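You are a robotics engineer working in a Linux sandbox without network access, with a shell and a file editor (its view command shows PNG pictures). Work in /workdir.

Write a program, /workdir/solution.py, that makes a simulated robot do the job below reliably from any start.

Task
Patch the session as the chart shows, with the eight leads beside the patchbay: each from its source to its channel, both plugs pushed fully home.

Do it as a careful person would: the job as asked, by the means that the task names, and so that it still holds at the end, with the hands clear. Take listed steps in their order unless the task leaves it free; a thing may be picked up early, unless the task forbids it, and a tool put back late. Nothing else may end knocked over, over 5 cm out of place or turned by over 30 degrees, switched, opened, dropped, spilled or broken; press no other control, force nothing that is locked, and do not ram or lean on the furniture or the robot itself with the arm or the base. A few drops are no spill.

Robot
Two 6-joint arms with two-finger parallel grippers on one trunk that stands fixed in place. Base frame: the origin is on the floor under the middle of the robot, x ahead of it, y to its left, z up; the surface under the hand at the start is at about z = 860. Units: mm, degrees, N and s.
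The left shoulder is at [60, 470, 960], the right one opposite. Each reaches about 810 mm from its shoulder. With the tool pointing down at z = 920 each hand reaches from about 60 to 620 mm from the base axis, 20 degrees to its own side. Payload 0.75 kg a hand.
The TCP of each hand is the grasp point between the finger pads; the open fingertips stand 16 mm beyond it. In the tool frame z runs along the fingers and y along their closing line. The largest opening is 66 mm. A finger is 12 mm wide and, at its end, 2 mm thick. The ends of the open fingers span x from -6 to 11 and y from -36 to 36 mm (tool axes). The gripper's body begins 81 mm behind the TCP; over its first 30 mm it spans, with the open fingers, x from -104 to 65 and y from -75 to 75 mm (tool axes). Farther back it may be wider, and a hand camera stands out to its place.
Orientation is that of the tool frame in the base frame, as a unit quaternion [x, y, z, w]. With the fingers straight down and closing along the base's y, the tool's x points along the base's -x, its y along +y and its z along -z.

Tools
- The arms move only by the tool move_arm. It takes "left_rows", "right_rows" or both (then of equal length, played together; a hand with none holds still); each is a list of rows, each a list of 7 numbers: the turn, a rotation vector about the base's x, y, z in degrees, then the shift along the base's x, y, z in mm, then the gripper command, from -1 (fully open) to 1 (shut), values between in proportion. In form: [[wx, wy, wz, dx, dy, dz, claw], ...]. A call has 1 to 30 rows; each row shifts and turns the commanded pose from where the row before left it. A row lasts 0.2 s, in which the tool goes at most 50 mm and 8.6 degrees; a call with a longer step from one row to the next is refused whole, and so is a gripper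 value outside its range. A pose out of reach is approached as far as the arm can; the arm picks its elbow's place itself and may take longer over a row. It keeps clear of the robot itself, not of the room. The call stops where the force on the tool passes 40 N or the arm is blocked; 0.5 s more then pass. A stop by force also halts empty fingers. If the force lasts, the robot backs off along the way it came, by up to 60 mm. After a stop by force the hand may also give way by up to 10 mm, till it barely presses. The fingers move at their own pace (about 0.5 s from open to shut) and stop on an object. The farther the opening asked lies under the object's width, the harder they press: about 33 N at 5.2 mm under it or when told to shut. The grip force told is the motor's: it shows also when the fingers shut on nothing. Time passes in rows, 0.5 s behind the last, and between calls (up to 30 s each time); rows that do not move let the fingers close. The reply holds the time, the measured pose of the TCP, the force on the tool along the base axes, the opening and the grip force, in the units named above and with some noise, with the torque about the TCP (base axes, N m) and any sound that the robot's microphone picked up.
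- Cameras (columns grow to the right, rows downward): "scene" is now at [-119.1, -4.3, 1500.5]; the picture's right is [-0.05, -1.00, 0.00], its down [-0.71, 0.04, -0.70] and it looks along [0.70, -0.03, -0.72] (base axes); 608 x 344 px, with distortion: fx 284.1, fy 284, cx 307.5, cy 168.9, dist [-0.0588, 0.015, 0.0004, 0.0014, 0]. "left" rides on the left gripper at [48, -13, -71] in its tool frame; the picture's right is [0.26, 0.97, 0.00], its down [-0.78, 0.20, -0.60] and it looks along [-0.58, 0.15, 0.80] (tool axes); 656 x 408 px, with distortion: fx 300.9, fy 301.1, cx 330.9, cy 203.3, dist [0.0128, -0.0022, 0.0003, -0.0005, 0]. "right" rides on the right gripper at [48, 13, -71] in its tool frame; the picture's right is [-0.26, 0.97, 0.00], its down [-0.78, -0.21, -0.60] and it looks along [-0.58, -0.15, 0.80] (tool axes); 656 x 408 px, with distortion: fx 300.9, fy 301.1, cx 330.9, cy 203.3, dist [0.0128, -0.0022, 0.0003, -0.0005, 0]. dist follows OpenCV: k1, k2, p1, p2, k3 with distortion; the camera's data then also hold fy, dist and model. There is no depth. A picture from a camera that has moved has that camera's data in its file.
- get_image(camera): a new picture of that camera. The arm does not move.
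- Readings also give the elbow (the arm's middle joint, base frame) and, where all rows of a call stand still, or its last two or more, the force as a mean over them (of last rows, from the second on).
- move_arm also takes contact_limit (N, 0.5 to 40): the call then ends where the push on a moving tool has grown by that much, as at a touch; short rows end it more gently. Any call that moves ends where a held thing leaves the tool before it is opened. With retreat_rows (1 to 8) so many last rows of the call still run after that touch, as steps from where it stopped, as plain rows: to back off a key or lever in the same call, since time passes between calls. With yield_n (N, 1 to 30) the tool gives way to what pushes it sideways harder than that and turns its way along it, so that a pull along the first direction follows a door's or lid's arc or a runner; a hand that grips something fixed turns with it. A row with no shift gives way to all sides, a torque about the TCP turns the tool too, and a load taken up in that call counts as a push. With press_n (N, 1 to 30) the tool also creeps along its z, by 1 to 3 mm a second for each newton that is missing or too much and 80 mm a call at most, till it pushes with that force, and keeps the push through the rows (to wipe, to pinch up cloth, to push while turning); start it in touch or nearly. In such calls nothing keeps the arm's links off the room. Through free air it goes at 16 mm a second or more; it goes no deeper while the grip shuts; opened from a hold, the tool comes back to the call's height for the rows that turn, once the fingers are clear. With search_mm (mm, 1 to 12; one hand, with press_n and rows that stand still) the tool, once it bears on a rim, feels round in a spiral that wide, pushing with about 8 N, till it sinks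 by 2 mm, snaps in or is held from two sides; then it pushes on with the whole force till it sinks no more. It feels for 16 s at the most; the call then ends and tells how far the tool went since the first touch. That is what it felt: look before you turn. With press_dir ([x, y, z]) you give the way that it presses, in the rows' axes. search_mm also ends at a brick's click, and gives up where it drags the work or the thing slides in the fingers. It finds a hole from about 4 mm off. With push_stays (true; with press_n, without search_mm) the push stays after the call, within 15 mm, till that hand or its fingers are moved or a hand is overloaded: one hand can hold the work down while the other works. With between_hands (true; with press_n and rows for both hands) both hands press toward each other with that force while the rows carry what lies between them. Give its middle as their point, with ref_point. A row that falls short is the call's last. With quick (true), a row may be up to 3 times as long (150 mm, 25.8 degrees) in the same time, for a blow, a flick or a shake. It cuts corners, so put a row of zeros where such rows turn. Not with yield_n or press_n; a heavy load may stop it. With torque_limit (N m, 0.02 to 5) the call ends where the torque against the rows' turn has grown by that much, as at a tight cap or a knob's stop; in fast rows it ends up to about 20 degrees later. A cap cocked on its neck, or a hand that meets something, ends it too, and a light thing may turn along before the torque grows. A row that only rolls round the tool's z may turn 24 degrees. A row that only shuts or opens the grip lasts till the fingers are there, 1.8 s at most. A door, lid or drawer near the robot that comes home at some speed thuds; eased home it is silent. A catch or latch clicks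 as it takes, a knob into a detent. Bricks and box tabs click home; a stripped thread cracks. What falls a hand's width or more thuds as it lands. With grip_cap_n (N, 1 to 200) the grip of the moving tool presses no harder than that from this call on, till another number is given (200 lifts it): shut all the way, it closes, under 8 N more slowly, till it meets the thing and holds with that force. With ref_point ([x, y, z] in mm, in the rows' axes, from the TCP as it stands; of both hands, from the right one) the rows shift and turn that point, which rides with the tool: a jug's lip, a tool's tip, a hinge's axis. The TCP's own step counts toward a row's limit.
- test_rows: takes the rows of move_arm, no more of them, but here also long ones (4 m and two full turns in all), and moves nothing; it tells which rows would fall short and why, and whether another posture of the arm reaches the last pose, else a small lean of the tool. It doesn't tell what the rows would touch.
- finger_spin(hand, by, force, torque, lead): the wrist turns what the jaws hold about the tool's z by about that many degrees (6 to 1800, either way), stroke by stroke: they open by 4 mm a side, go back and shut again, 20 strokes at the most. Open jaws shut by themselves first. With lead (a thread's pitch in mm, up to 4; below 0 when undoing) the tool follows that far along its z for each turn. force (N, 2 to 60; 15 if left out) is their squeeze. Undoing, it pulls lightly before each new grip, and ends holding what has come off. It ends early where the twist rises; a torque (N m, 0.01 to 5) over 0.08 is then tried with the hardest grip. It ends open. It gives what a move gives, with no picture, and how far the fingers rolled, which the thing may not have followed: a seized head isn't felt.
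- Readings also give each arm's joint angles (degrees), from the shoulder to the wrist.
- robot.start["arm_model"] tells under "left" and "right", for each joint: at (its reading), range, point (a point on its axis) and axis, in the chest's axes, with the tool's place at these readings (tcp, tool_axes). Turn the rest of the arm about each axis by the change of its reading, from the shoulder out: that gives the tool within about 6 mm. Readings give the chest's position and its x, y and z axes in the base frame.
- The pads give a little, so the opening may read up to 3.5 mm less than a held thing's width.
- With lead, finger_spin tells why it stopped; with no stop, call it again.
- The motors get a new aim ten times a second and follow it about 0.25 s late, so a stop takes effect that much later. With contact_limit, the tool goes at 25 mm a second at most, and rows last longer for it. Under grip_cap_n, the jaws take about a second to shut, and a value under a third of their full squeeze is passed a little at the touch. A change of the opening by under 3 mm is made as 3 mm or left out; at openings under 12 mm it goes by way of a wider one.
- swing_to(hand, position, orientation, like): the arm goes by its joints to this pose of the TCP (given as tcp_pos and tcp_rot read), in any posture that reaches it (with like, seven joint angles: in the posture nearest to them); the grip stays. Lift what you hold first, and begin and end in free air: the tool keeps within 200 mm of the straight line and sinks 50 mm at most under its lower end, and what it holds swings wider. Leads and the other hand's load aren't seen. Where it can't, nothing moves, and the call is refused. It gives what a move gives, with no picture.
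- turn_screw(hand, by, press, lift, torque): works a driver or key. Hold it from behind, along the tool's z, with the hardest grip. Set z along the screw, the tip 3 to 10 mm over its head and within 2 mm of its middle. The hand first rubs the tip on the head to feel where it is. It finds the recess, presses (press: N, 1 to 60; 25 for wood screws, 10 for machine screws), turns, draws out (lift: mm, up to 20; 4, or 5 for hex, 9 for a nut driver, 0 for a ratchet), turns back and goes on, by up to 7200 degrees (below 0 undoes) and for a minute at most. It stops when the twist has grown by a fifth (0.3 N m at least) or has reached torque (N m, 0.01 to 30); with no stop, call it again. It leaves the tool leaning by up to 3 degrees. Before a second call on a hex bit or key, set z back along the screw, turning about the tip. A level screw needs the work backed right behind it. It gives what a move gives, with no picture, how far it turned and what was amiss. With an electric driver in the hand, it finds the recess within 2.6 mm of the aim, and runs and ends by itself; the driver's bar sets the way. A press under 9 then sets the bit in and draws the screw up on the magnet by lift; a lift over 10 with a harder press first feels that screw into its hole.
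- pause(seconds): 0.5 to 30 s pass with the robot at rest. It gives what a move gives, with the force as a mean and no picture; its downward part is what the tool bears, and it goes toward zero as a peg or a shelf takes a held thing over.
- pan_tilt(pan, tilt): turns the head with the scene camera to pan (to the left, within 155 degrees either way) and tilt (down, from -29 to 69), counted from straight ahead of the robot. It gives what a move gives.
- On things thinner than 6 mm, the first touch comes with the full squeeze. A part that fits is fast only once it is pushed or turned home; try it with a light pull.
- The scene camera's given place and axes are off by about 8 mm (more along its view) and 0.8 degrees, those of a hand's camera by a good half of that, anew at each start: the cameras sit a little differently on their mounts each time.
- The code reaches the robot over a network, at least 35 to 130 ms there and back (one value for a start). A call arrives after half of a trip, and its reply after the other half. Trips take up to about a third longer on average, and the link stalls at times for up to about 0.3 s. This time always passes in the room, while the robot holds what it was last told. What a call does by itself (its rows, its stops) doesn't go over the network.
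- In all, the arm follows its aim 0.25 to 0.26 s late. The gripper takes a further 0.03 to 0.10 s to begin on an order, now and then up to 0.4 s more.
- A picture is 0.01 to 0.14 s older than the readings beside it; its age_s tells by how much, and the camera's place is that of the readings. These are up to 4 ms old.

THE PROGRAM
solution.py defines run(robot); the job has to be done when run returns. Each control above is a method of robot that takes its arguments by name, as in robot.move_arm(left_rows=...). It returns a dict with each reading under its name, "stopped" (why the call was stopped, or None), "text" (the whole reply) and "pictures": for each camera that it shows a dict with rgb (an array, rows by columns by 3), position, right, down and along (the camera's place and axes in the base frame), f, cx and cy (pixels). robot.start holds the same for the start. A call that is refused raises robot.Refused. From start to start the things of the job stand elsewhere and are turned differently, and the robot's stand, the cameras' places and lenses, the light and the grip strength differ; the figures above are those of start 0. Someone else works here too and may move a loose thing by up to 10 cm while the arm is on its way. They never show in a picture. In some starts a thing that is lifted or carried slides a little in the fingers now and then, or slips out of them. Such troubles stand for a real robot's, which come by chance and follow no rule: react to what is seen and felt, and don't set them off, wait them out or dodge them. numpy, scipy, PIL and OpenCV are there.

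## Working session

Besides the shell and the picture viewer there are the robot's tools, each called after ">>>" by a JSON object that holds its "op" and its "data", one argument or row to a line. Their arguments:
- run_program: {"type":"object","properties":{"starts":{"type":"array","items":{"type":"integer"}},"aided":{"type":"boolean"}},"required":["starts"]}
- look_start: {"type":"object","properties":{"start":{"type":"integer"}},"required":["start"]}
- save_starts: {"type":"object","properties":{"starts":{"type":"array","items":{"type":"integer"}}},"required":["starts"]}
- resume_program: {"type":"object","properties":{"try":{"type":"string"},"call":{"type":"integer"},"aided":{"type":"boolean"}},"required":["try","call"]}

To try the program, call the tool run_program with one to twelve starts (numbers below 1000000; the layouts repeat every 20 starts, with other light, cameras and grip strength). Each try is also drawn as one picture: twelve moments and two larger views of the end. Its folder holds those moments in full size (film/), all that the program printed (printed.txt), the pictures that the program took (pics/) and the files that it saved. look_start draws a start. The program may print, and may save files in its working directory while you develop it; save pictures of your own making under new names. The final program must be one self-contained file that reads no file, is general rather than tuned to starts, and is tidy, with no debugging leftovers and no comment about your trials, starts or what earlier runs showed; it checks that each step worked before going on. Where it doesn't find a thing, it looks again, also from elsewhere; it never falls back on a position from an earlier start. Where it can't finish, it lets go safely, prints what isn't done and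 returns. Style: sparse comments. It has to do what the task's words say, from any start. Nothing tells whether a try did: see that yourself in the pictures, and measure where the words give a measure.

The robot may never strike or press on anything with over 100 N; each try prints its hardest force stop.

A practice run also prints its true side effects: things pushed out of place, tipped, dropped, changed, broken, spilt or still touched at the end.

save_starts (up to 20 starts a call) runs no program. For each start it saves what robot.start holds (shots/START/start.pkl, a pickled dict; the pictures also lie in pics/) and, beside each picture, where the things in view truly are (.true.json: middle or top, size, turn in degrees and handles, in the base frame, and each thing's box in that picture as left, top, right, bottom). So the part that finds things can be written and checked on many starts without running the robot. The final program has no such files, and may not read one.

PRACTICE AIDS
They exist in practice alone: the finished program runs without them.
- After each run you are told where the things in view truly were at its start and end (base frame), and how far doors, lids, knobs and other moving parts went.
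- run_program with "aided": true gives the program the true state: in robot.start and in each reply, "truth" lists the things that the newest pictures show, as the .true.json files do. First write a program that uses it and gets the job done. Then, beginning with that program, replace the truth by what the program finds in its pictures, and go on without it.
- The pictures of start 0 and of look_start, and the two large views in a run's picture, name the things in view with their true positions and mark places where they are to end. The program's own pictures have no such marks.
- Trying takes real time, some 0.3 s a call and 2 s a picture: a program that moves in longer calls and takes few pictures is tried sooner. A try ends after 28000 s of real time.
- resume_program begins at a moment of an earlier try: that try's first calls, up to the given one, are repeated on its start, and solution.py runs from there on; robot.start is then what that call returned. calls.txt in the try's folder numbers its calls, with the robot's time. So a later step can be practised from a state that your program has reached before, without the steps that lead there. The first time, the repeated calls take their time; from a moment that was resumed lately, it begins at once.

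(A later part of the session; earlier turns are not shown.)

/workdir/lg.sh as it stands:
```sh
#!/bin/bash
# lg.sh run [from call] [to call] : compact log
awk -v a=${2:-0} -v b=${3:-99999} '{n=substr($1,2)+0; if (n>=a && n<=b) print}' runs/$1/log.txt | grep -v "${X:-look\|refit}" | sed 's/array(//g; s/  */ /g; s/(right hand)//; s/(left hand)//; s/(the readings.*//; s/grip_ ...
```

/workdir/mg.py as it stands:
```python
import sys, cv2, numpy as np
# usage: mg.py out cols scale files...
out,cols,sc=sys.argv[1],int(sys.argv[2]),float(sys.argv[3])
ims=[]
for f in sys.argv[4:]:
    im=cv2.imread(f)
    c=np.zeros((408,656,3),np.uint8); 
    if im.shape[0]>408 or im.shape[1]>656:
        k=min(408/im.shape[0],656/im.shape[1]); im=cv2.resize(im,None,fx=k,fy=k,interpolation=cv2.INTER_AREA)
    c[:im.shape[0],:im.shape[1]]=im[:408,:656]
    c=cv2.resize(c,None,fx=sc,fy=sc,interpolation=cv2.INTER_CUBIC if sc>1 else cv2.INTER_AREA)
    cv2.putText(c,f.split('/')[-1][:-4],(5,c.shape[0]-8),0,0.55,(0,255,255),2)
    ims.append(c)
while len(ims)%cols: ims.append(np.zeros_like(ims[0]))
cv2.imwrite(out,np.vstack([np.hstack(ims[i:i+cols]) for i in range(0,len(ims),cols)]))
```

```bash
cd /workdir && export X="look\|refit\|route\|tight\|plugs\|grasp"; W=170 ./lg.sh 015_start2 22 200 | grep -v "^ File\|~~" | awk '{n=substr($1,2)+0; if (n>108 || ($3!="mv" && $3!="T")) print}' | cut -c1-150
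```

```text
[22 33] bay [305.5 71.9 910. ] -2.0 0.81 0.83
[27 42] picked at [ 5. 0.5 10.3]
[29 43] held [ 3.7 -0.4 12.1] angle 78.12 side 0.1 q 0.53 tip [ -36.4 -258.2 23.7] [([-7, -220, -42], 90), ([4, -256, 28], 90)]
[29 43] == point blue {}
[29 43] pivot 1.33 19.83 30 [ 0.1 -168.4 -33.5] 20.0
[33 51] held [ 2.7 -0.3 10.2] angle 32.65 side -0.24 q 0.57 tip [ -1.5 -181.9 15.1] [([-6, -220, -41], 82), ([3, -207, 48], 31)]
[35 57] held [ 2.9 -0.2 9.8] angle 32.52 side 0.48 q 0.54 tip [-33.3 -61.9 21.8] [([14, -201, -41], 82), ([-24, -63, 59], 2)]
[46 65] standing blue (C, 6) [ 0.2 -0.1 12.4] [-0.1 -0.3] q 0.51 ([282.0, 17.0, 929.0], 0)
[46 65] == point blue {c6: bl12}
[53 76] picked at [ 7.3 -2. 11.2]
[55 77] held [ 7.5 -0.5 12.5] angle 90.08 side 0.1 q 0.43 tip [ -30.5 -214.4 19.1] [([11, -211, 28], 81), ([-22, -59, 21], 0)]
[55 77] == point blue {c6: bl12}
[55 77] pivot 1.77 19.98 30 [ 0.1 -168.4 -33.5] 20.0
[59 86] held [ 4.6 -0.4 14.8] angle 28.96 side 0.88 q 0.55 tip [ 0.3 -184.2 11.4] [([6, -207, 45], 28), ([-22, -60, 21], 1)]
[61 92] held [ 4.8 -0.5 14.3] angle 29.17 side 0.35 q 0.49 tip [-28.5 55.2 18. ] [([-19, 56, 57], 2), ([-23, -57, 21], 1)]
[70 99] standing blue (C, 3) [-1.3 -0.2 15. ] [1.4 0.3] q 0.49 ([286.0, 130.0, 931.0], 1)
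[70 99] == point blue {c6: bl12, c3: bl15}
[74 106] standing blue (C, 3) [ 0.6 0.4 15.4] [-0.6 -0.9] q 0.42 ([287.0, 131.0, 931.0], 1)
[77 109] picked at [6.6 0.9 8.3]
[80 111] held [ 7.5 0.4 10.8] angle 26.84 side -1.91 q 0.49 tip [32.1 95.6 17.5] [([25, 100, 53], 2), ([-34, -54, 18], 0)]
[91 120] standing blue (S, 2) [ 1.6 -0.4 11.9] [-2.3 0.2] q 0.44 ([349.0, 166.0, 930.0], 1)
[91 120] == point blue {c6: bl12, s2: bl12}
[93 122] standing blue (C, 6) [-0.1 0. 12.6] [-0.2 -0.5] q 0.5 ([282.0, 17.0, 929.0], 0)
[97 126] picked at [6.3 0.6 7.9]
[100 129] held [ 6.3 0.5 10.2] angle 26.74 side -1.12 q 0.52 tip [-29.7 128.9 29.5] [([25, 98, 19], 1), ([-36, 132, 65], 2)]
[109 136] mv l 3 [291.3 212.6 954.1] F [ 2.1 -1.2 9.8] gap 12.0 33.1 
[109 136] T (C, 1) tip [ -1. -0.5 -12.8] lean [-0.9 -1. ] ([290.0, 207.0, 940.0], 1)
[110 136] mv l 1 [291. 212.6 954.1] F [ 8.1 -6.4 -2.6] gap 12.0 33.5 
[111 138] mv l 1 [290.8 212.5 954.4] F [-0.9 -0.3 0. ] gap 23.6 0.2 
[112 139] mv l 2 [275.4 231.1 996.9] F [ 0.1 0.6 -5.2] gap 24.0 0.0 
[113 139] standing blue (C, 1) [-1.6 0.5 20.3] [ 2.3 -1.2] q 0.51 ([290.0, 206.0, 934.0], 1)
[113 139] == point blue {s2: bl12, c1: bl20}
[114 139] standing blue (C, 1) [-0.7 -0.4 19.1] [0.9 0.1] q 0.49 ([290.0, 206.0, 934.0], 1)
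[115 141] mv l 3 [286.4 215.3 991.8] F [0.2 1.7 2.7] gap 28.0 0.1 
[116 142] mv l 1 [291.1 210.2 984.7] F [-0.6 -1.8 4.4] gap 28.0 0.0 
[117 142] mv l 1 [292.9 211.6 981.1] F [-1.5 -0.4 3.2] gap 28.0 0.1 
[118 143] mv l 1 [293.1 211.4 980.8] F [ 0.2 -2.2 6.4] gap 6.4 33.1 
[118 143] closed at [1.3 0.1 2.8] gap 6.4
[119 144] mv l 2 [293. 210.3 971.9] F [-0.7 1. 26.2] gap 6.4 32.8 
[120 144] T (C, 1) tip [ 1.2 -2.1 -17. ] lean [ 0.2 -0.5] ([290.0, 206.0, 926.0], 1)
[121 145] mv l 2 [294. 210.2 969.8] F [-8.6 6.6 35.2] gap 6.4 33.1 
[122 145] T (C, 1) tip [ 3. -2.5 -19. ] lean [ 1.1 -0.7] ([291.0, 206.0, 926.0], 1)
[123 147] mv l 2 [293.2 210. 969.6] F [-2.1 1.2 1. ] gap 6.4 33.0 stopped in row 2 : the force on the tool passed its limit at 43 N 
[124 147] T (C, 1) tip [ 2.7 -2.9 -19.1] lean [ 0.8 -0.9] ([291.0, 206.0, 926.0], 1)
[125 148] mv l 2 [293.2 209.9 969.5] F [-3.8 1.6 0.4] gap 6.4 33.3 stopped in row 2 : the force on the tool passed its limit at 43 N 
[126 148] T (C, 1) tip [ 3.1 -2.8 -19.2] lean [ 1.2 -0.8] ([291.0, 206.0, 926.0], 1)
[127 150] mv l 2 [293.2 209.9 969.5] F [-2.7 3. 0.3] gap 6.4 33.0 stopped in row 2 : the force on the tool passed its limit at 46 N 
[128 150] T (C, 1) tip [ 3.1 -3.1 -19.2] lean [ 1.1 -1. ] ([291.0, 206.0, 926.0], 1)
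[129 151] mv l 2 [293.6 210.1 969.5] F [-9.9 9. 23.7] gap 6.4 32.9 
[130 151] T (C, 1) tip [ 3.2 -3. -19.2] lean [ 1.1 -1. ] ([291.0, 206.0, 926.0], 1)
[130 151] felt 10.5 [-9.9 9. 23.7]
[131 152] mv l 1 [293.4 210. 969.5] F [-6. 2.5 6.2] gap 6.4 32.8 
[132 154] mv l 1 [292.9 209.7 970. ] F [-2.1 -0.5 -0.6] gap 24.0 0.0 
[133 155] mv l 2 [ 279. 228.1 1011.4] F [-0.6 0.3 -5. ] gap 24.0 0.0 
[134 155] standing blue (C, 1) [ 0.1 -0.1 10.7] [-0.6 -0.4] q 0.47 ([290.0, 206.0, 926.0], 1)
[134 155] TROUBLE the plug doesnt go home
[135 155] bay [305.5 71.8 910. ] -2.0 0.79 0.8
[135 155] == point blue {s2: bl12, c1: bl11}
[136 155] standing blue (C, 1) [ 0.1 -0.1 10.7] [-0.4 -0.7] q 0.48 ([290.0, 206.0, 926.0], 1)
[137 158] mv l 6 [289.8 214.4 983.6] F [ 0.8 -1.2 4.8] gap 28.0 0.1 
[138 158] mv l 1 [294. 214.9 975.1] F [-0.8 -2.4 4. ] gap 28.0 0.0 
[139 159] mv l 1 [293.6 213.8 974.5] F [-0.8 -1.6 5.8] gap 6.4 32.7 
[139 159] closed at [-1.3 -0.4 4.6] gap 6.4
[140 160] mv l 2 [294.8 212.7 973.7] F [-4.9 2. 35.3] gap 6.4 32.9 
[141 160] T (C, 1) tip [ 1. -1.6 -16. ] lean [ 0.4 -0.6] ([291.0, 206.0, 926.0], 2)
[142 162] mv l 2 [293.6 213.4 964. ] F [ 2.6 -1.8 17. ] gap 6.4 33.5 snap 
[143 162] T (C, 1) tip [ -0.9 -0.3 -26.2] lean [-0.3 -0. ] ([290.0, 207.0, 916.0], 0)
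[143 162] felt 3.49 snap [ 2.6 -1.8 17. ]
[144 162] mv l 1 [293.3 213.1 963.6] F [ 1.3 -3.2 4.7] gap 6.4 33.5 
[145 164] mv l 1 [293.3 213. 963.6] F [-1.2 -0.1 0.7] gap 24.4 0.2 
[146 165] mv l 2 [ 273.4 221.2 1008. ] F [ 0.6 0.3 -6.2] gap 24.4 0.0 
[147 165] standing blue (C, 1) [ 0.5 -0.4 -1.4] [-1.1 -0. ] q 0.43 ([290.0, 207.0, 916.0], 0)
[147 165] == point blue {s2: bl12, c1: bl0}
[148 167] mv l 6 [324.8 176.6 994. ] F [-0.2 -2.8 5.6] gap 28.4 0.0 
[149 167] standing blue (S, 2) [-0. 1.6 9.3] [-0. -2.9] q 0.13 ([349.0, 167.0, 930.0], 1)
[150 168] mv l 3 [346. 173.8 987.2] F [-0.2 -1.2 4.2] gap 28.4 0.0 
[151 169] mv l 1 [352.9 172.7 975.6] F [ 1.6 -1.4 3.7] gap 28.4 0.0 
[152 170] Traceback (most recent call last):
[152 170] real 862.21
```

```bash
cd /workdir && export X="look\|refit\|route\|tight\|plugs\|grasp\|picked\|point"; for s in 10 11; do echo S$s; W=170 ./lg.sh 015_start$s 22 200 | grep -v "^ File\|~~" | awk '{n=substr($1,2)+0; if ($3=="closed") on=1; if ($3=="felt") on=0; if (on || ($3!="mv" && $3!="T")) print}' | cut -c1-140; done
```

```text
S10
[22 33] bay [377.7 23.5 910. ] 2.0 0.82 0.84
[31 46] held [ 3. -0.3 14.7] angle 80.03 side -0.18 q 0.51 tip [ -3. -248.6 21.9] [([17, -203, -45], 90), ([23, -249, 24], 90)]
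[31 46] pivot 1.49 19.56 30 [ -0.2 -168.4 -33.5] 20.0
[35 54] held [ 1. -0.4 15. ] angle 32.01 side -0.53 q 0.54 tip [ -0.1 -181.4 10.9] [([9, -212, -42], 80), ([-12, -206, 42], 31)]
[37 60] held [ 1. -0.4 15.5] angle 34.35 side 0.24 q 0.55 tip [-33.5 -64.4 21.1] [([17, -194, -36], 69), ([-39, -63, 57], 2)]
[48 68] standing blue (C, 6) [ 0.6 0.2 12.1] [-0.7 -0.2] q 0.5 ([344.0, -30.0, 929.0], 1)
[57 77] held [ 4.1 -0.2 9.6] angle 89.55 side 0.03 q 0.48 tip [ 20. -252.7 12.9] [([31, -227, 25], 71), ([-38, -58, 18], 1)]
[57 77] pivot 1.96 18.08 30 [ 0. -168.4 -33.5] 20.0
[61 87] held [ 3.7 -0.4 9.4] angle 31.25 side -0.98 q 0.56 tip [ -0.4 -181.1 12. ] [([-10, -204, 43], 30), ([-38, -58, 18], 1)]
[63 93] held [ 4.1 -0.2 8.8] angle 30.99 side -0.45 q 0.56 tip [-29.5 53.1 14.9] [([-35, 55, 50], 2), ([-37, -56, 18], 1)]
[76 102] standing blue (C, 3) [-0.5 0.8 11.5] [ 0.2 -1.2] q 0.49 ([342.0, 85.0, 928.0], 1)
[80 108] standing blue (C, 3) [ 0.2 0.3 12.2] [-0. -0.8] q 0.45 ([342.0, 85.0, 929.0], 1)
[86 114] held [ 3.5 0.4 11.8] angle 26.77 side -0.78 q 0.5 tip [32.2 96. 19.2] [([29, 90, 57], 2), ([-35, -65, 20], 0)]
[97 122] standing blue (S, 2) [ 1. -0.9 11.8] [-1.5 0.7] q 0.45 ([401.0, 124.0, 930.0], 1)
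[99 124] standing blue (C, 6) [-0.3 -0.5 12.4] [ 0.2 -0. ] q 0.49 ([344.0, -30.0, 929.0], 0)
[105 130] held [ 3.8 0.5 11.7] angle 31.36 side 0.03 q 0.5 tip [-29.8 127.6 30. ] [([28, 86, 20], 2), ([-31, 119, 67], 1)]
[116 138] standing blue (C, 1) [-0.6 -0.2 14.4] [ 0.9 -0.4] q 0.49 ([340.0, 161.0, 931.0], 1)
[117 138] standing blue (C, 1) [-0.8 -0.4 14.5] [ 1.3 -0.5] q 0.48 ([340.0, 161.0, 931.0], 1)
[122 144] closed at [-0.9 0.2 3.7] gap 6.4
[123 145] mv l 2 [338.5 161.9 971.5] F [ 2.7 -2.9 17.8] gap 6.1 32.6 snap 
[124 145] T (C, 1) tip [ -1.3 1.5 -27.1] lean [0.1 0.4] ([341.0, 161.0, 916.0], 1)
[124 145] felt 2.54 snap [ 2.7 -2.9 17.8]
[128 148] standing blue (C, 1) [-2.3 1.9 -2.3] [ 4.2 -2.8] q 0.27 ([328.0, 165.0, 916.0], 1)
[130 150] standing blue (S, 2) [ 1.3 1.5 40. ] [-1.8 -1.3] q 0.0 ([378.0, 143.0, 930.0], 0)
[133 153] closed at [ 1.3 -0.5 5.3] gap 0.0
[134 154] mv l 2 [396.3 126.8 959.5] F [ 2.3 -2.8 6.8] gap 0.0 25.4 
[135 154] T (S, 2) tip [ -5.6 5.9 -39.4] lean [-1.4 2. ] ([378.0, 144.0, 930.0], 2)
[135 154] felt -9.81 [ 2.3 -2.8 6.8]
[139 157] standing blue (S, 2) [ 0.6 0.6 33.6] [-0.5 -0.4] q 0.0 ([377.0, 144.0, 930.0], 1)
[140 157] standing blue (S, 2) [-1.3 -0.2 33.4] [1.9 0.6] q 0.0 ([377.0, 144.0, 930.0], 1)
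[143 161] TROUBLE the fingers missed the plug
[146 163] bay [361.7 40.8 910. ] 6.0 0.79 0.35
[150 168] bay [361.6 41.2 910. ] 6.0 0.82
[153 169] mount [1.6 3.5 5.5]
[154 173] Traceback (most recent call last):
[154 173] real 833.87
S11
[22 33] bay [317. 63.8 910. ] 0.0 0.75 0.76
[29 43] held [ 3.6 -0.1 11.2] angle 81.46 side 0.19 q 0.55 tip [ -22.9 -238.3 26.3] [([3, -190, -43], 90), ([10, -242, 26], 90)]
[29 43] pivot 1.34 19.81 30 [ 0.2 -168.4 -33.5] 20.0
[33 52] held [ 2.5 -0.1 9.7] angle 31.56 side -0.09 q 0.54 tip [ -1. -181.1 10.8] [([-12, -216, -42], 82), ([-5, -204, 42], 28)]
[35 57] held [ 2.9 -0. 9.1] angle 31.47 side 0.09 q 0.59 tip [-30.3 -61.2 21.3] [([-3, -187, -43], 86), ([-34, -60, 57], 1)]
[46 65] standing blue (C, 6) [ 0.4 -0.3 13.2] [-0.7 0.1] q 0.49 ([285.0, 13.0, 930.0], 1)
[54 78] TROUBLE the arm was stopped
[56 79] bay [317. 63.9 910. ] 0.0 0.76 0.76
[65 92] held [ 5.3 -0. 14.6] angle 100.12 side 0.56 q 0.49 tip [ -41.1 -204.6 16.9] [([-10, -202, 23], 84), ([-34, -57, 20], 1)]
[65 92] pivot 1.65 16.27 30 [ 0.5 -168.4 -33.5] 20.0
[69 101] held [ 3.7 -0.2 15.3] angle 33.16 side 0.05 q 0.56 tip [ 1.7 -184.1 13.9] [([-3, -208, 45], 30), ([-34, -57, 20], 1)]
[71 107] held [ 3.7 -0.1 15.6] angle 35.48 side 0.76 q 0.53 tip [-30.3 55.9 14.1] [([-34, 60, 50], 2), ([-35, -55, 19], 1)]
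[84 116] standing blue (C, 3) [-0.9 0.4 13.6] [ 0.8 -0.8] q 0.52 ([282.0, 128.0, 930.0], 1)
[88 123] standing blue (C, 3) [-0.6 0. 15.2] [ 0.9 -0.6] q 0.48 ([283.0, 128.0, 930.0], 1)
[94 128] held [ 4.9 0.2 12.4] angle 27.07 side -1.07 q 0.48 tip [32.6 97.6 16.6] [([40, 100, 56], 2), ([-22, -55, 22], 1)]
[105 136] standing blue (S, 2) [ 1.3 -0.9 14.1] [-1.9 1. ] q 0.47 ([342.0, 167.0, 931.0], 1)
[107 138] standing blue (C, 6) [ 0.6 -1.6 12.3] [-1.3 2. ] q 0.43 ([284.0, 13.0, 930.0], 1)
[114 146] held [ 5.9 -0. 7.8] angle 19.43 side 0.9 q 0.5 tip [-22.3 129.4 28. ] [([39, 97, 24], 1), ([-21, 133, 66], 3)]
[127 156] standing blue (C, 1) [ 0.5 -1.1 10.5] [-1.2 0.9] q 0.35 ([281.0, 203.0, 927.0], 1)
[128 156] standing blue (C, 1) [ 0.6 -1.1 10.2] [-1.3 0.9] q 0.34 ([281.0, 204.0, 927.0], 1)
[131 159] closed at [ 1. -0.3 1.9] gap 6.3
[132 160] mv l 2 [275.1 195.3 965.3] F [ 1.4 -2.1 20.2] gap 6.6 19.5 snap 
[133 160] T (C, 1) tip [ 1.6 -0.1 -29.4] lean [0.4 0.1] ([281.0, 204.0, 916.0], 0)
[133 160] felt 0.28 snap [ 1.4 -2.1 20.2]
[137 168] standing blue (C, 1) [-0.3 -0.3 0.6] [ 0.3 -0.3] q 0.24 ([281.0, 204.0, 916.0], 1)
[139 170] standing blue (S, 2) [ 1.3 0.6 13.7] [-1.8 -0.9] q 0.42 ([342.0, 168.0, 931.0], 1)
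[140 171] Traceback (most recent call last):
[140 171] real 865.86
```

```bash
cd /workdir && export X="refit\|route\|point"; W=190 ./lg.sh 015_start10 124 130;  W=190 ./lg.sh 015_start11 47 65 | cut -c1-175; W=190 ./lg.sh 015_start11 134 137; python3 mg.py v/a.png 3 0.65 runs/015_start10/im/0124_l.png runs/015_start10/im/0128_l.png runs/015_start10/im/0130_l.png runs/015_start11/im/0048_r.png runs/015_start11/im/0050_r.png runs/015_start11/im/0137_l.png
```

```text
[124 145] look l [-30.5 132.9 56.5] marks (26, 21) reach 9.0 moved [0.2 0.9 0.4]
[124 145] T (C, 1) tip [ -1.3 1.5 -27.1] lean [0.1 0.4] ([341.0, 161.0, 916.0], 1)
[124 145] felt 2.54 snap [ 2.7 -2.9 17.8]
[125 146] mv l 1 [339. 162. 971.5] F [ 2.6 -3.6 6.6] gap 6.1 33.3 
[126 146] mv l 1 [337.6 163.5 968.4] F [ 1.9 -3. 4.1] gap 24.1 0.0 
[127 148] mv l 3 [ 316. 170.8 1008.7] F [ 7. -9.3 -10.6] gap 24.1 0.0 
[128 148] look l [-47.8 145. 96.4] marks (5, 44) reach 7.0 moved [3.4 1.3 0.7]
[128 148] standing blue (C, 1) [-2.3 1.9 -2.3] [ 4.2 -2.8] q 0.27 ([328.0, 165.0, 916.0], 1)
[129 150] mv l 6 [ 381.7 144.1 1005.6] F [ 1.1 -1.1 4.2] gap 28.1 0.2 
[130 150] standing blue (S, 2) [ 1.3 1.5 40. ] [-1.8 -1.3] q 0.0 ([378.0, 143.0, 930.0], 0)
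[47 68] mv r 9 [ 345. -117.7 1019.7] F [-10.9 -12.3 -6.1] gap 65.7 0.1 
[48 68] look r [ 31.1 -188.8 109.5] marks (23, 12) reach 13.0 moved [-0. 0.5 0.4]
[48 68] plugs blue [([ 14., -188., -43.]), -178, 0, 0.65)]
[48 68] grasp 22.41 5.89 22 [100. 22.3]
[49 72] mv r 14 [ 300.1 -147.1 930.6] F [1.9 1. 4. ] gap 65.7 0.0 
[50 72] plugs blue [([ 15., -185., -43.]), -178, 0, 0.57)]
[50 72] grasp 24.73 -0.43 22 [90. 20.]
[50 72] tight [ 29. 28. 27. 16. 13. -2. -8. -13.]
[51 75] mv r 7 [ 332. -123.5 893.4] F [-3.5 -6.6 10. ] gap 21.4 0.1 
[51 75] tight [ 4. 2. -1.]
[52 76] mv r 2 [ 339.3 -123.3 883.2] F [ -6.6 -15.4 17.6] gap 20.5 0.2 
[52 76] tight [ 5. -1.]
[53 77] mv r 1 [ 340.8 -122.8 881. ] F [ -3.4 -17.5 23.5] gap 20.1 0.0 
[53 77] tight [ 6. -1.]
[54 78] mv r 1 [ 340.6 -124.1 880.9] F [1.4 0. 3.1] gap 21.4 0.1 stopped in row 1 : the force on the tool passed its limit at 40 N 
[54 78] TROUBLE the arm was stopped
[55 79] mv r 4 [ 342.2 -129.6 995.3] F [ 0.3 -1. -6.4] gap 22.1 0.0 
[56 79] bay [317. 63.9 910. ] 0.0 0.76 0.76
[57 82] mv r 10 [ 323.7 -134.5 1020.9] F [ -7.7 -11.3 -4.8] gap 66.0 0.1 
[58 82] look r [ 9.5 -205.3 110.1] marks (19, 16) reach 12.0 moved [ 0.1 0.1 -0.3]
[58 82] plugs blue [([ 14., -191., -43.]), -172, 0, 0.67)]
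[58 82] grasp 19.82 8.48 22 [100. 22.3]
[59 86] mv r 12 [ 301.4 -149.8 930.2] F [1.2 0.5 4.6] gap 66.0 0.0 
[60 86] plugs blue [([ 14., -189., -41.]), -173, -6, 0.55)]
[60 86] grasp 17.79 6.24 22 [100. 25.6]
[60 86] tight [28. 26. 25. 18. 3. -2. -6. -9.]
[61 88] mv r 7 [ 326.3 -129.7 891.8] F [-4.7 -6.8 0.9] gap 22.1 0.1 
[62 89] mv r 2 [ 330.4 -124. 881.9] F [ -8.9 -13.9 4.8] gap 21.4 0.0 
[63 90] mv r 1 [ 330.9 -119.9 881.5] F [-2.1 -5.1 1.7] gap 12.5 32.6 
[63 90] picked at [ 7. -1.7 11.4]
[64 92] mv r 3 [ 323.2 -131.1 947.4] F [-0.3 0. -6.6] gap 12.5 33.2 
[65 92] look r [ 9.9 -204. 37. ] marks (9, 2) reach 12.0 moved [ 0.3 -1. -1.6]
[65 92] held [ 5.3 -0. 14.6] angle 100.12 side 0.56 q 0.49 tip [ -41.1 -204.6 16.9] [([-10, -202, 23], 84), ([-34, -57, 20], 1)]
[65 92] pivot 1.65 16.27 30 [ 0.5 -168.4 -33.5] 20.0
[134 161] mv l 1 [275. 195.1 965.5] F [ 2.1 -1.3 3.7] gap 6.6 19.4 
[135 167] mv l 1 [273.7 196.6 963.6] F [-0.6 0.7 1.8] gap 24.4 0.0 
[136 168] mv l 2 [ 254.5 204.2 1007.6] F [ 0.8 -0.4 -5.3] gap 24.4 0.1 
[137 168] look l [-49.2 141.3 96.4] marks (32, 5) reach 7.0 moved [ 0.1 -0.1 -0.6]
[137 168] standing blue (C, 1) [-0.3 -0.3 0.6] [ 0.3 -0.3] q 0.24 ([281.0, 204.0, 916.0], 1)
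```

View /workdir/v/a.png

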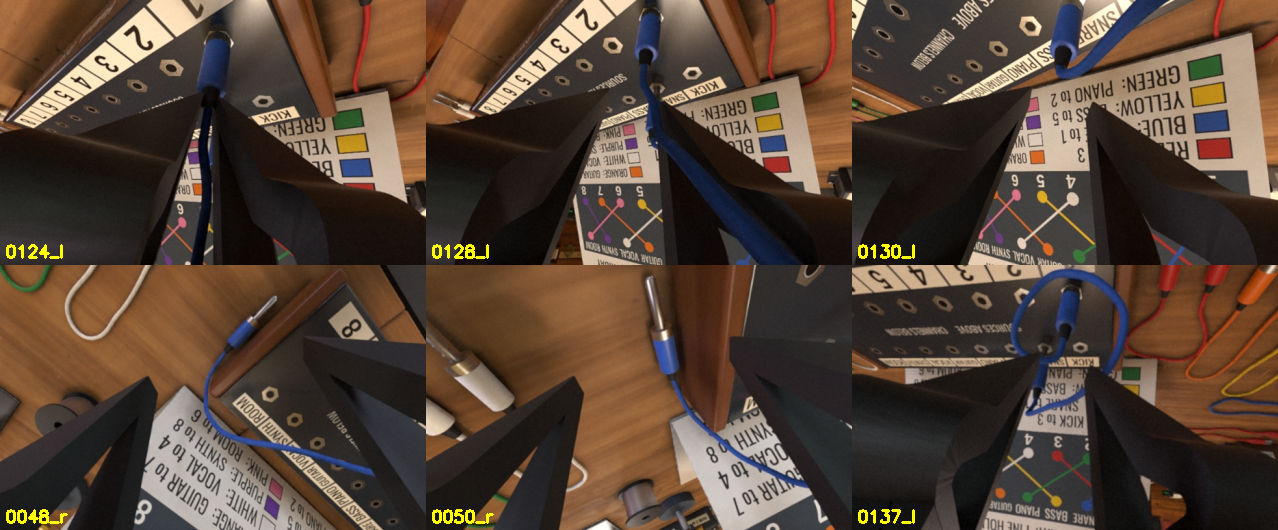

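```bash
cd /workdir && ls runs/015_start10/film runs/015_start10/im | tr '\n' ' '; python3 - <<'EOF'
import cv2,glob,numpy as np
r='runs/015_start10/'
ims=[]
for f in ('0105_l','0116_l','0117_l','0139_l','0140_l','0150_s','0146_s','0151_l','0153_l'):
    im=cv2.imread(r+'im/'+f+'.png')
    if im is None: print(f); continue
    if f[-1]=='s': im=cv2.resize(im[60:230,150:423],(656,408),interpolation=cv2.INTER_CUBIC)
    im=(255*(im/255.)**.7).astype(np.uint8)
    im=cv2.resize(im,None,fx=.65,fy=.65,interpolation=cv2.INTER_AREA); cv2.putText(im,f,(5,255),0,.5,(0,255,255),2); ims.append(im)
while len(ims)%3: ims.append(ims[0]*0)
cv2.imwrite('v/a.png',np.vstack([np.hstack(ims[i:i+3]) for i in range(0,len(ims),3)]))
EOF
```

```text
runs/015_start10/film: 00_0s.png 01_15s.png 02_26s.png 03_41s.png 04_53s.png 05_72s.png 06_83s.png 07_105s.png 08_118s.png 09_140s.png 10_156s.png 11_173s.png  runs/015_start10/im: 0003_s.png 0004_l.png 0006_l.png 0008_l.png 0010_l.png 0012_l.png 0013_r.png 0015_r.png 0017_r.png 0019_r.png 0021_r.png 0022_s.png 0024_r.png 0026_r.png 0031_r.png 0035_r.png 0037_r.png 0039_r.png 0041_r.png 0043_r.png 0048_r.png 0050_r.png 0052_r.png 0057_r.png 0061_r.png 0063_r.png 0065_r.png 0067_r.png 0069_r.png 0071_r.png 0076_r.png 0080_l.png 0086_l.png 0088_l.png 0090_l.png 0092_l.png 0097_l.png 0099_l.png 0105_l.png 0107_l.png 0109_l.png 0111_l.png 0116_l.png 0117_l.png 0124_l.png 0128_l.png 0130_l.png 0135_l.png 0139_l.png 0140_l.png 0146_s.png 0150_s.png 0151_l.png 0153_l.png 
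```

View /workdir/v/a.png

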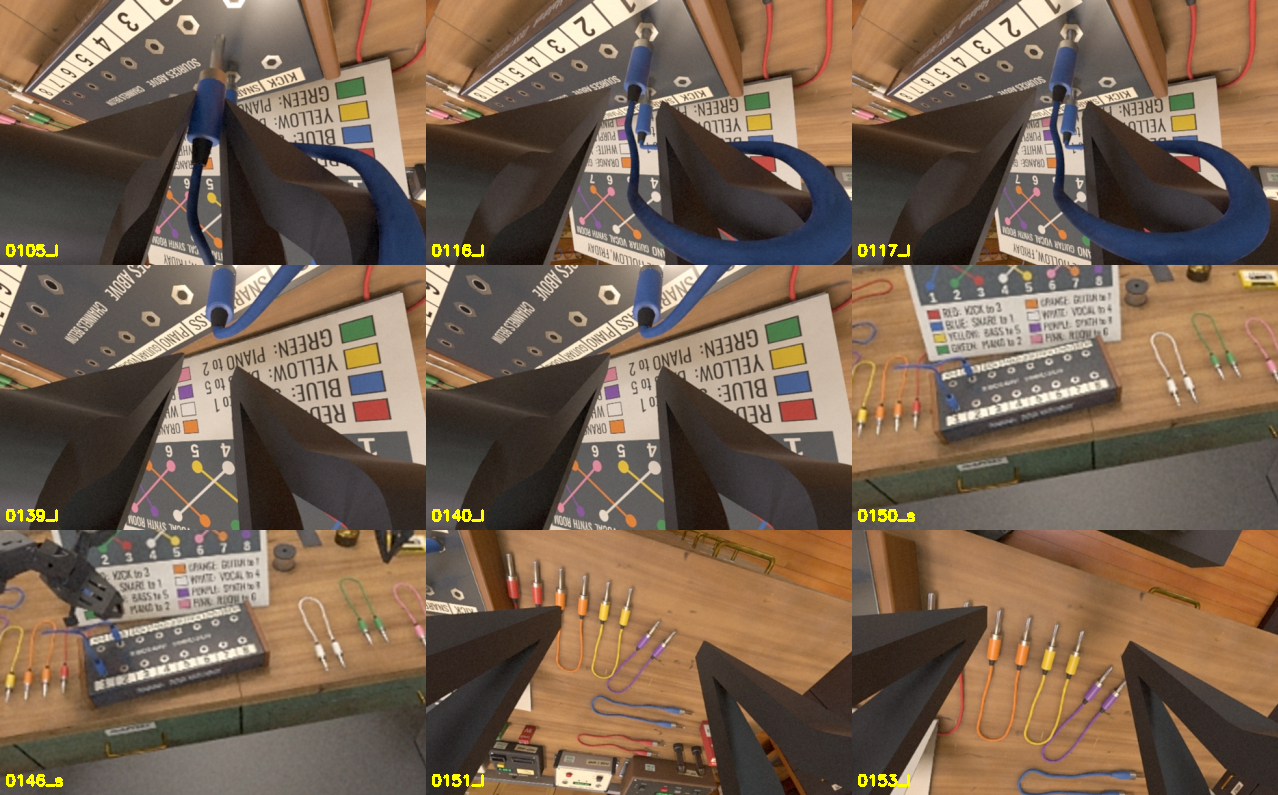

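View /workdir/runs/015_start10/film.png

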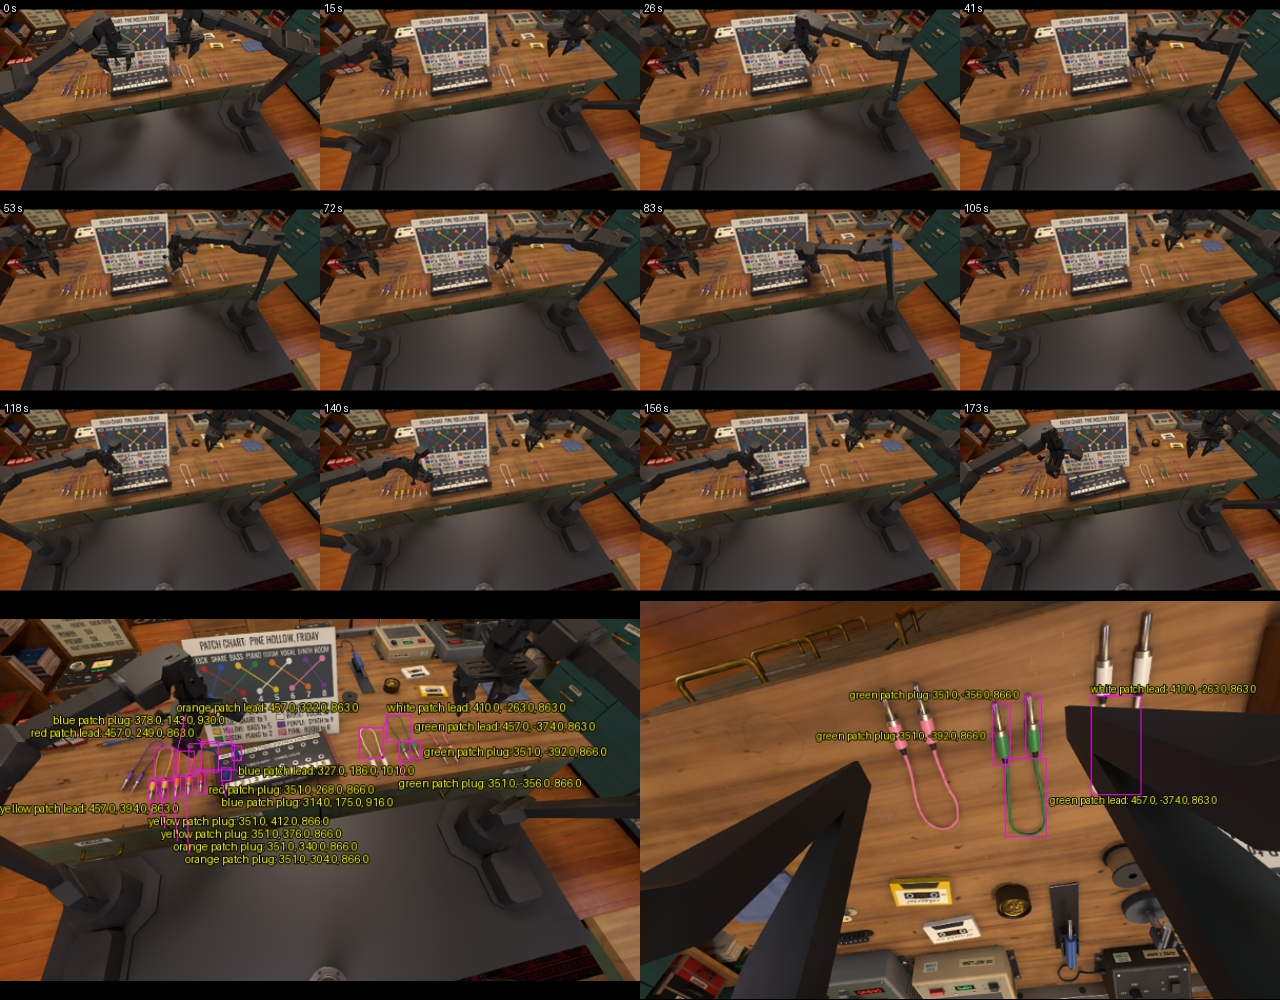

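```bash
cd /workdir && python3 - <<'EOF'
import cv2,glob,numpy as np
r='runs/015_start10/'
im=cv2.imread(r+'film/09_140s.png'); print(im.shape)
H,W=im.shape[:2]
def crop(f,x0,y0,x1,y1,g=.55):
    im=cv2.imread(f); H,W=im.shape[:2]; im=im[int(y0*H):int(y1*H),int(x0*W):int(x1*W)]
    im=cv2.resize(im,(620,460),interpolation=cv2.INTER_CUBIC); return (255*(im/255.)**g).astype(np.uint8)
a=crop(r+'film/09_140s.png',.17,.17,.45,.54); b=crop(r+'film/00_0s.png',.27,.05,.69,.45)
c=crop(r+'im/0124_l.png',.3,.1,1,1,.45); d=crop(r+'im/0128_l.png',.3,.1,1,1,.45)
cv2.imwrite('v/a.png',np.vstack([np.hstack([a,b]),np.hstack([c,d])]))
EOF
```

```text
(400, 640, 3)
```

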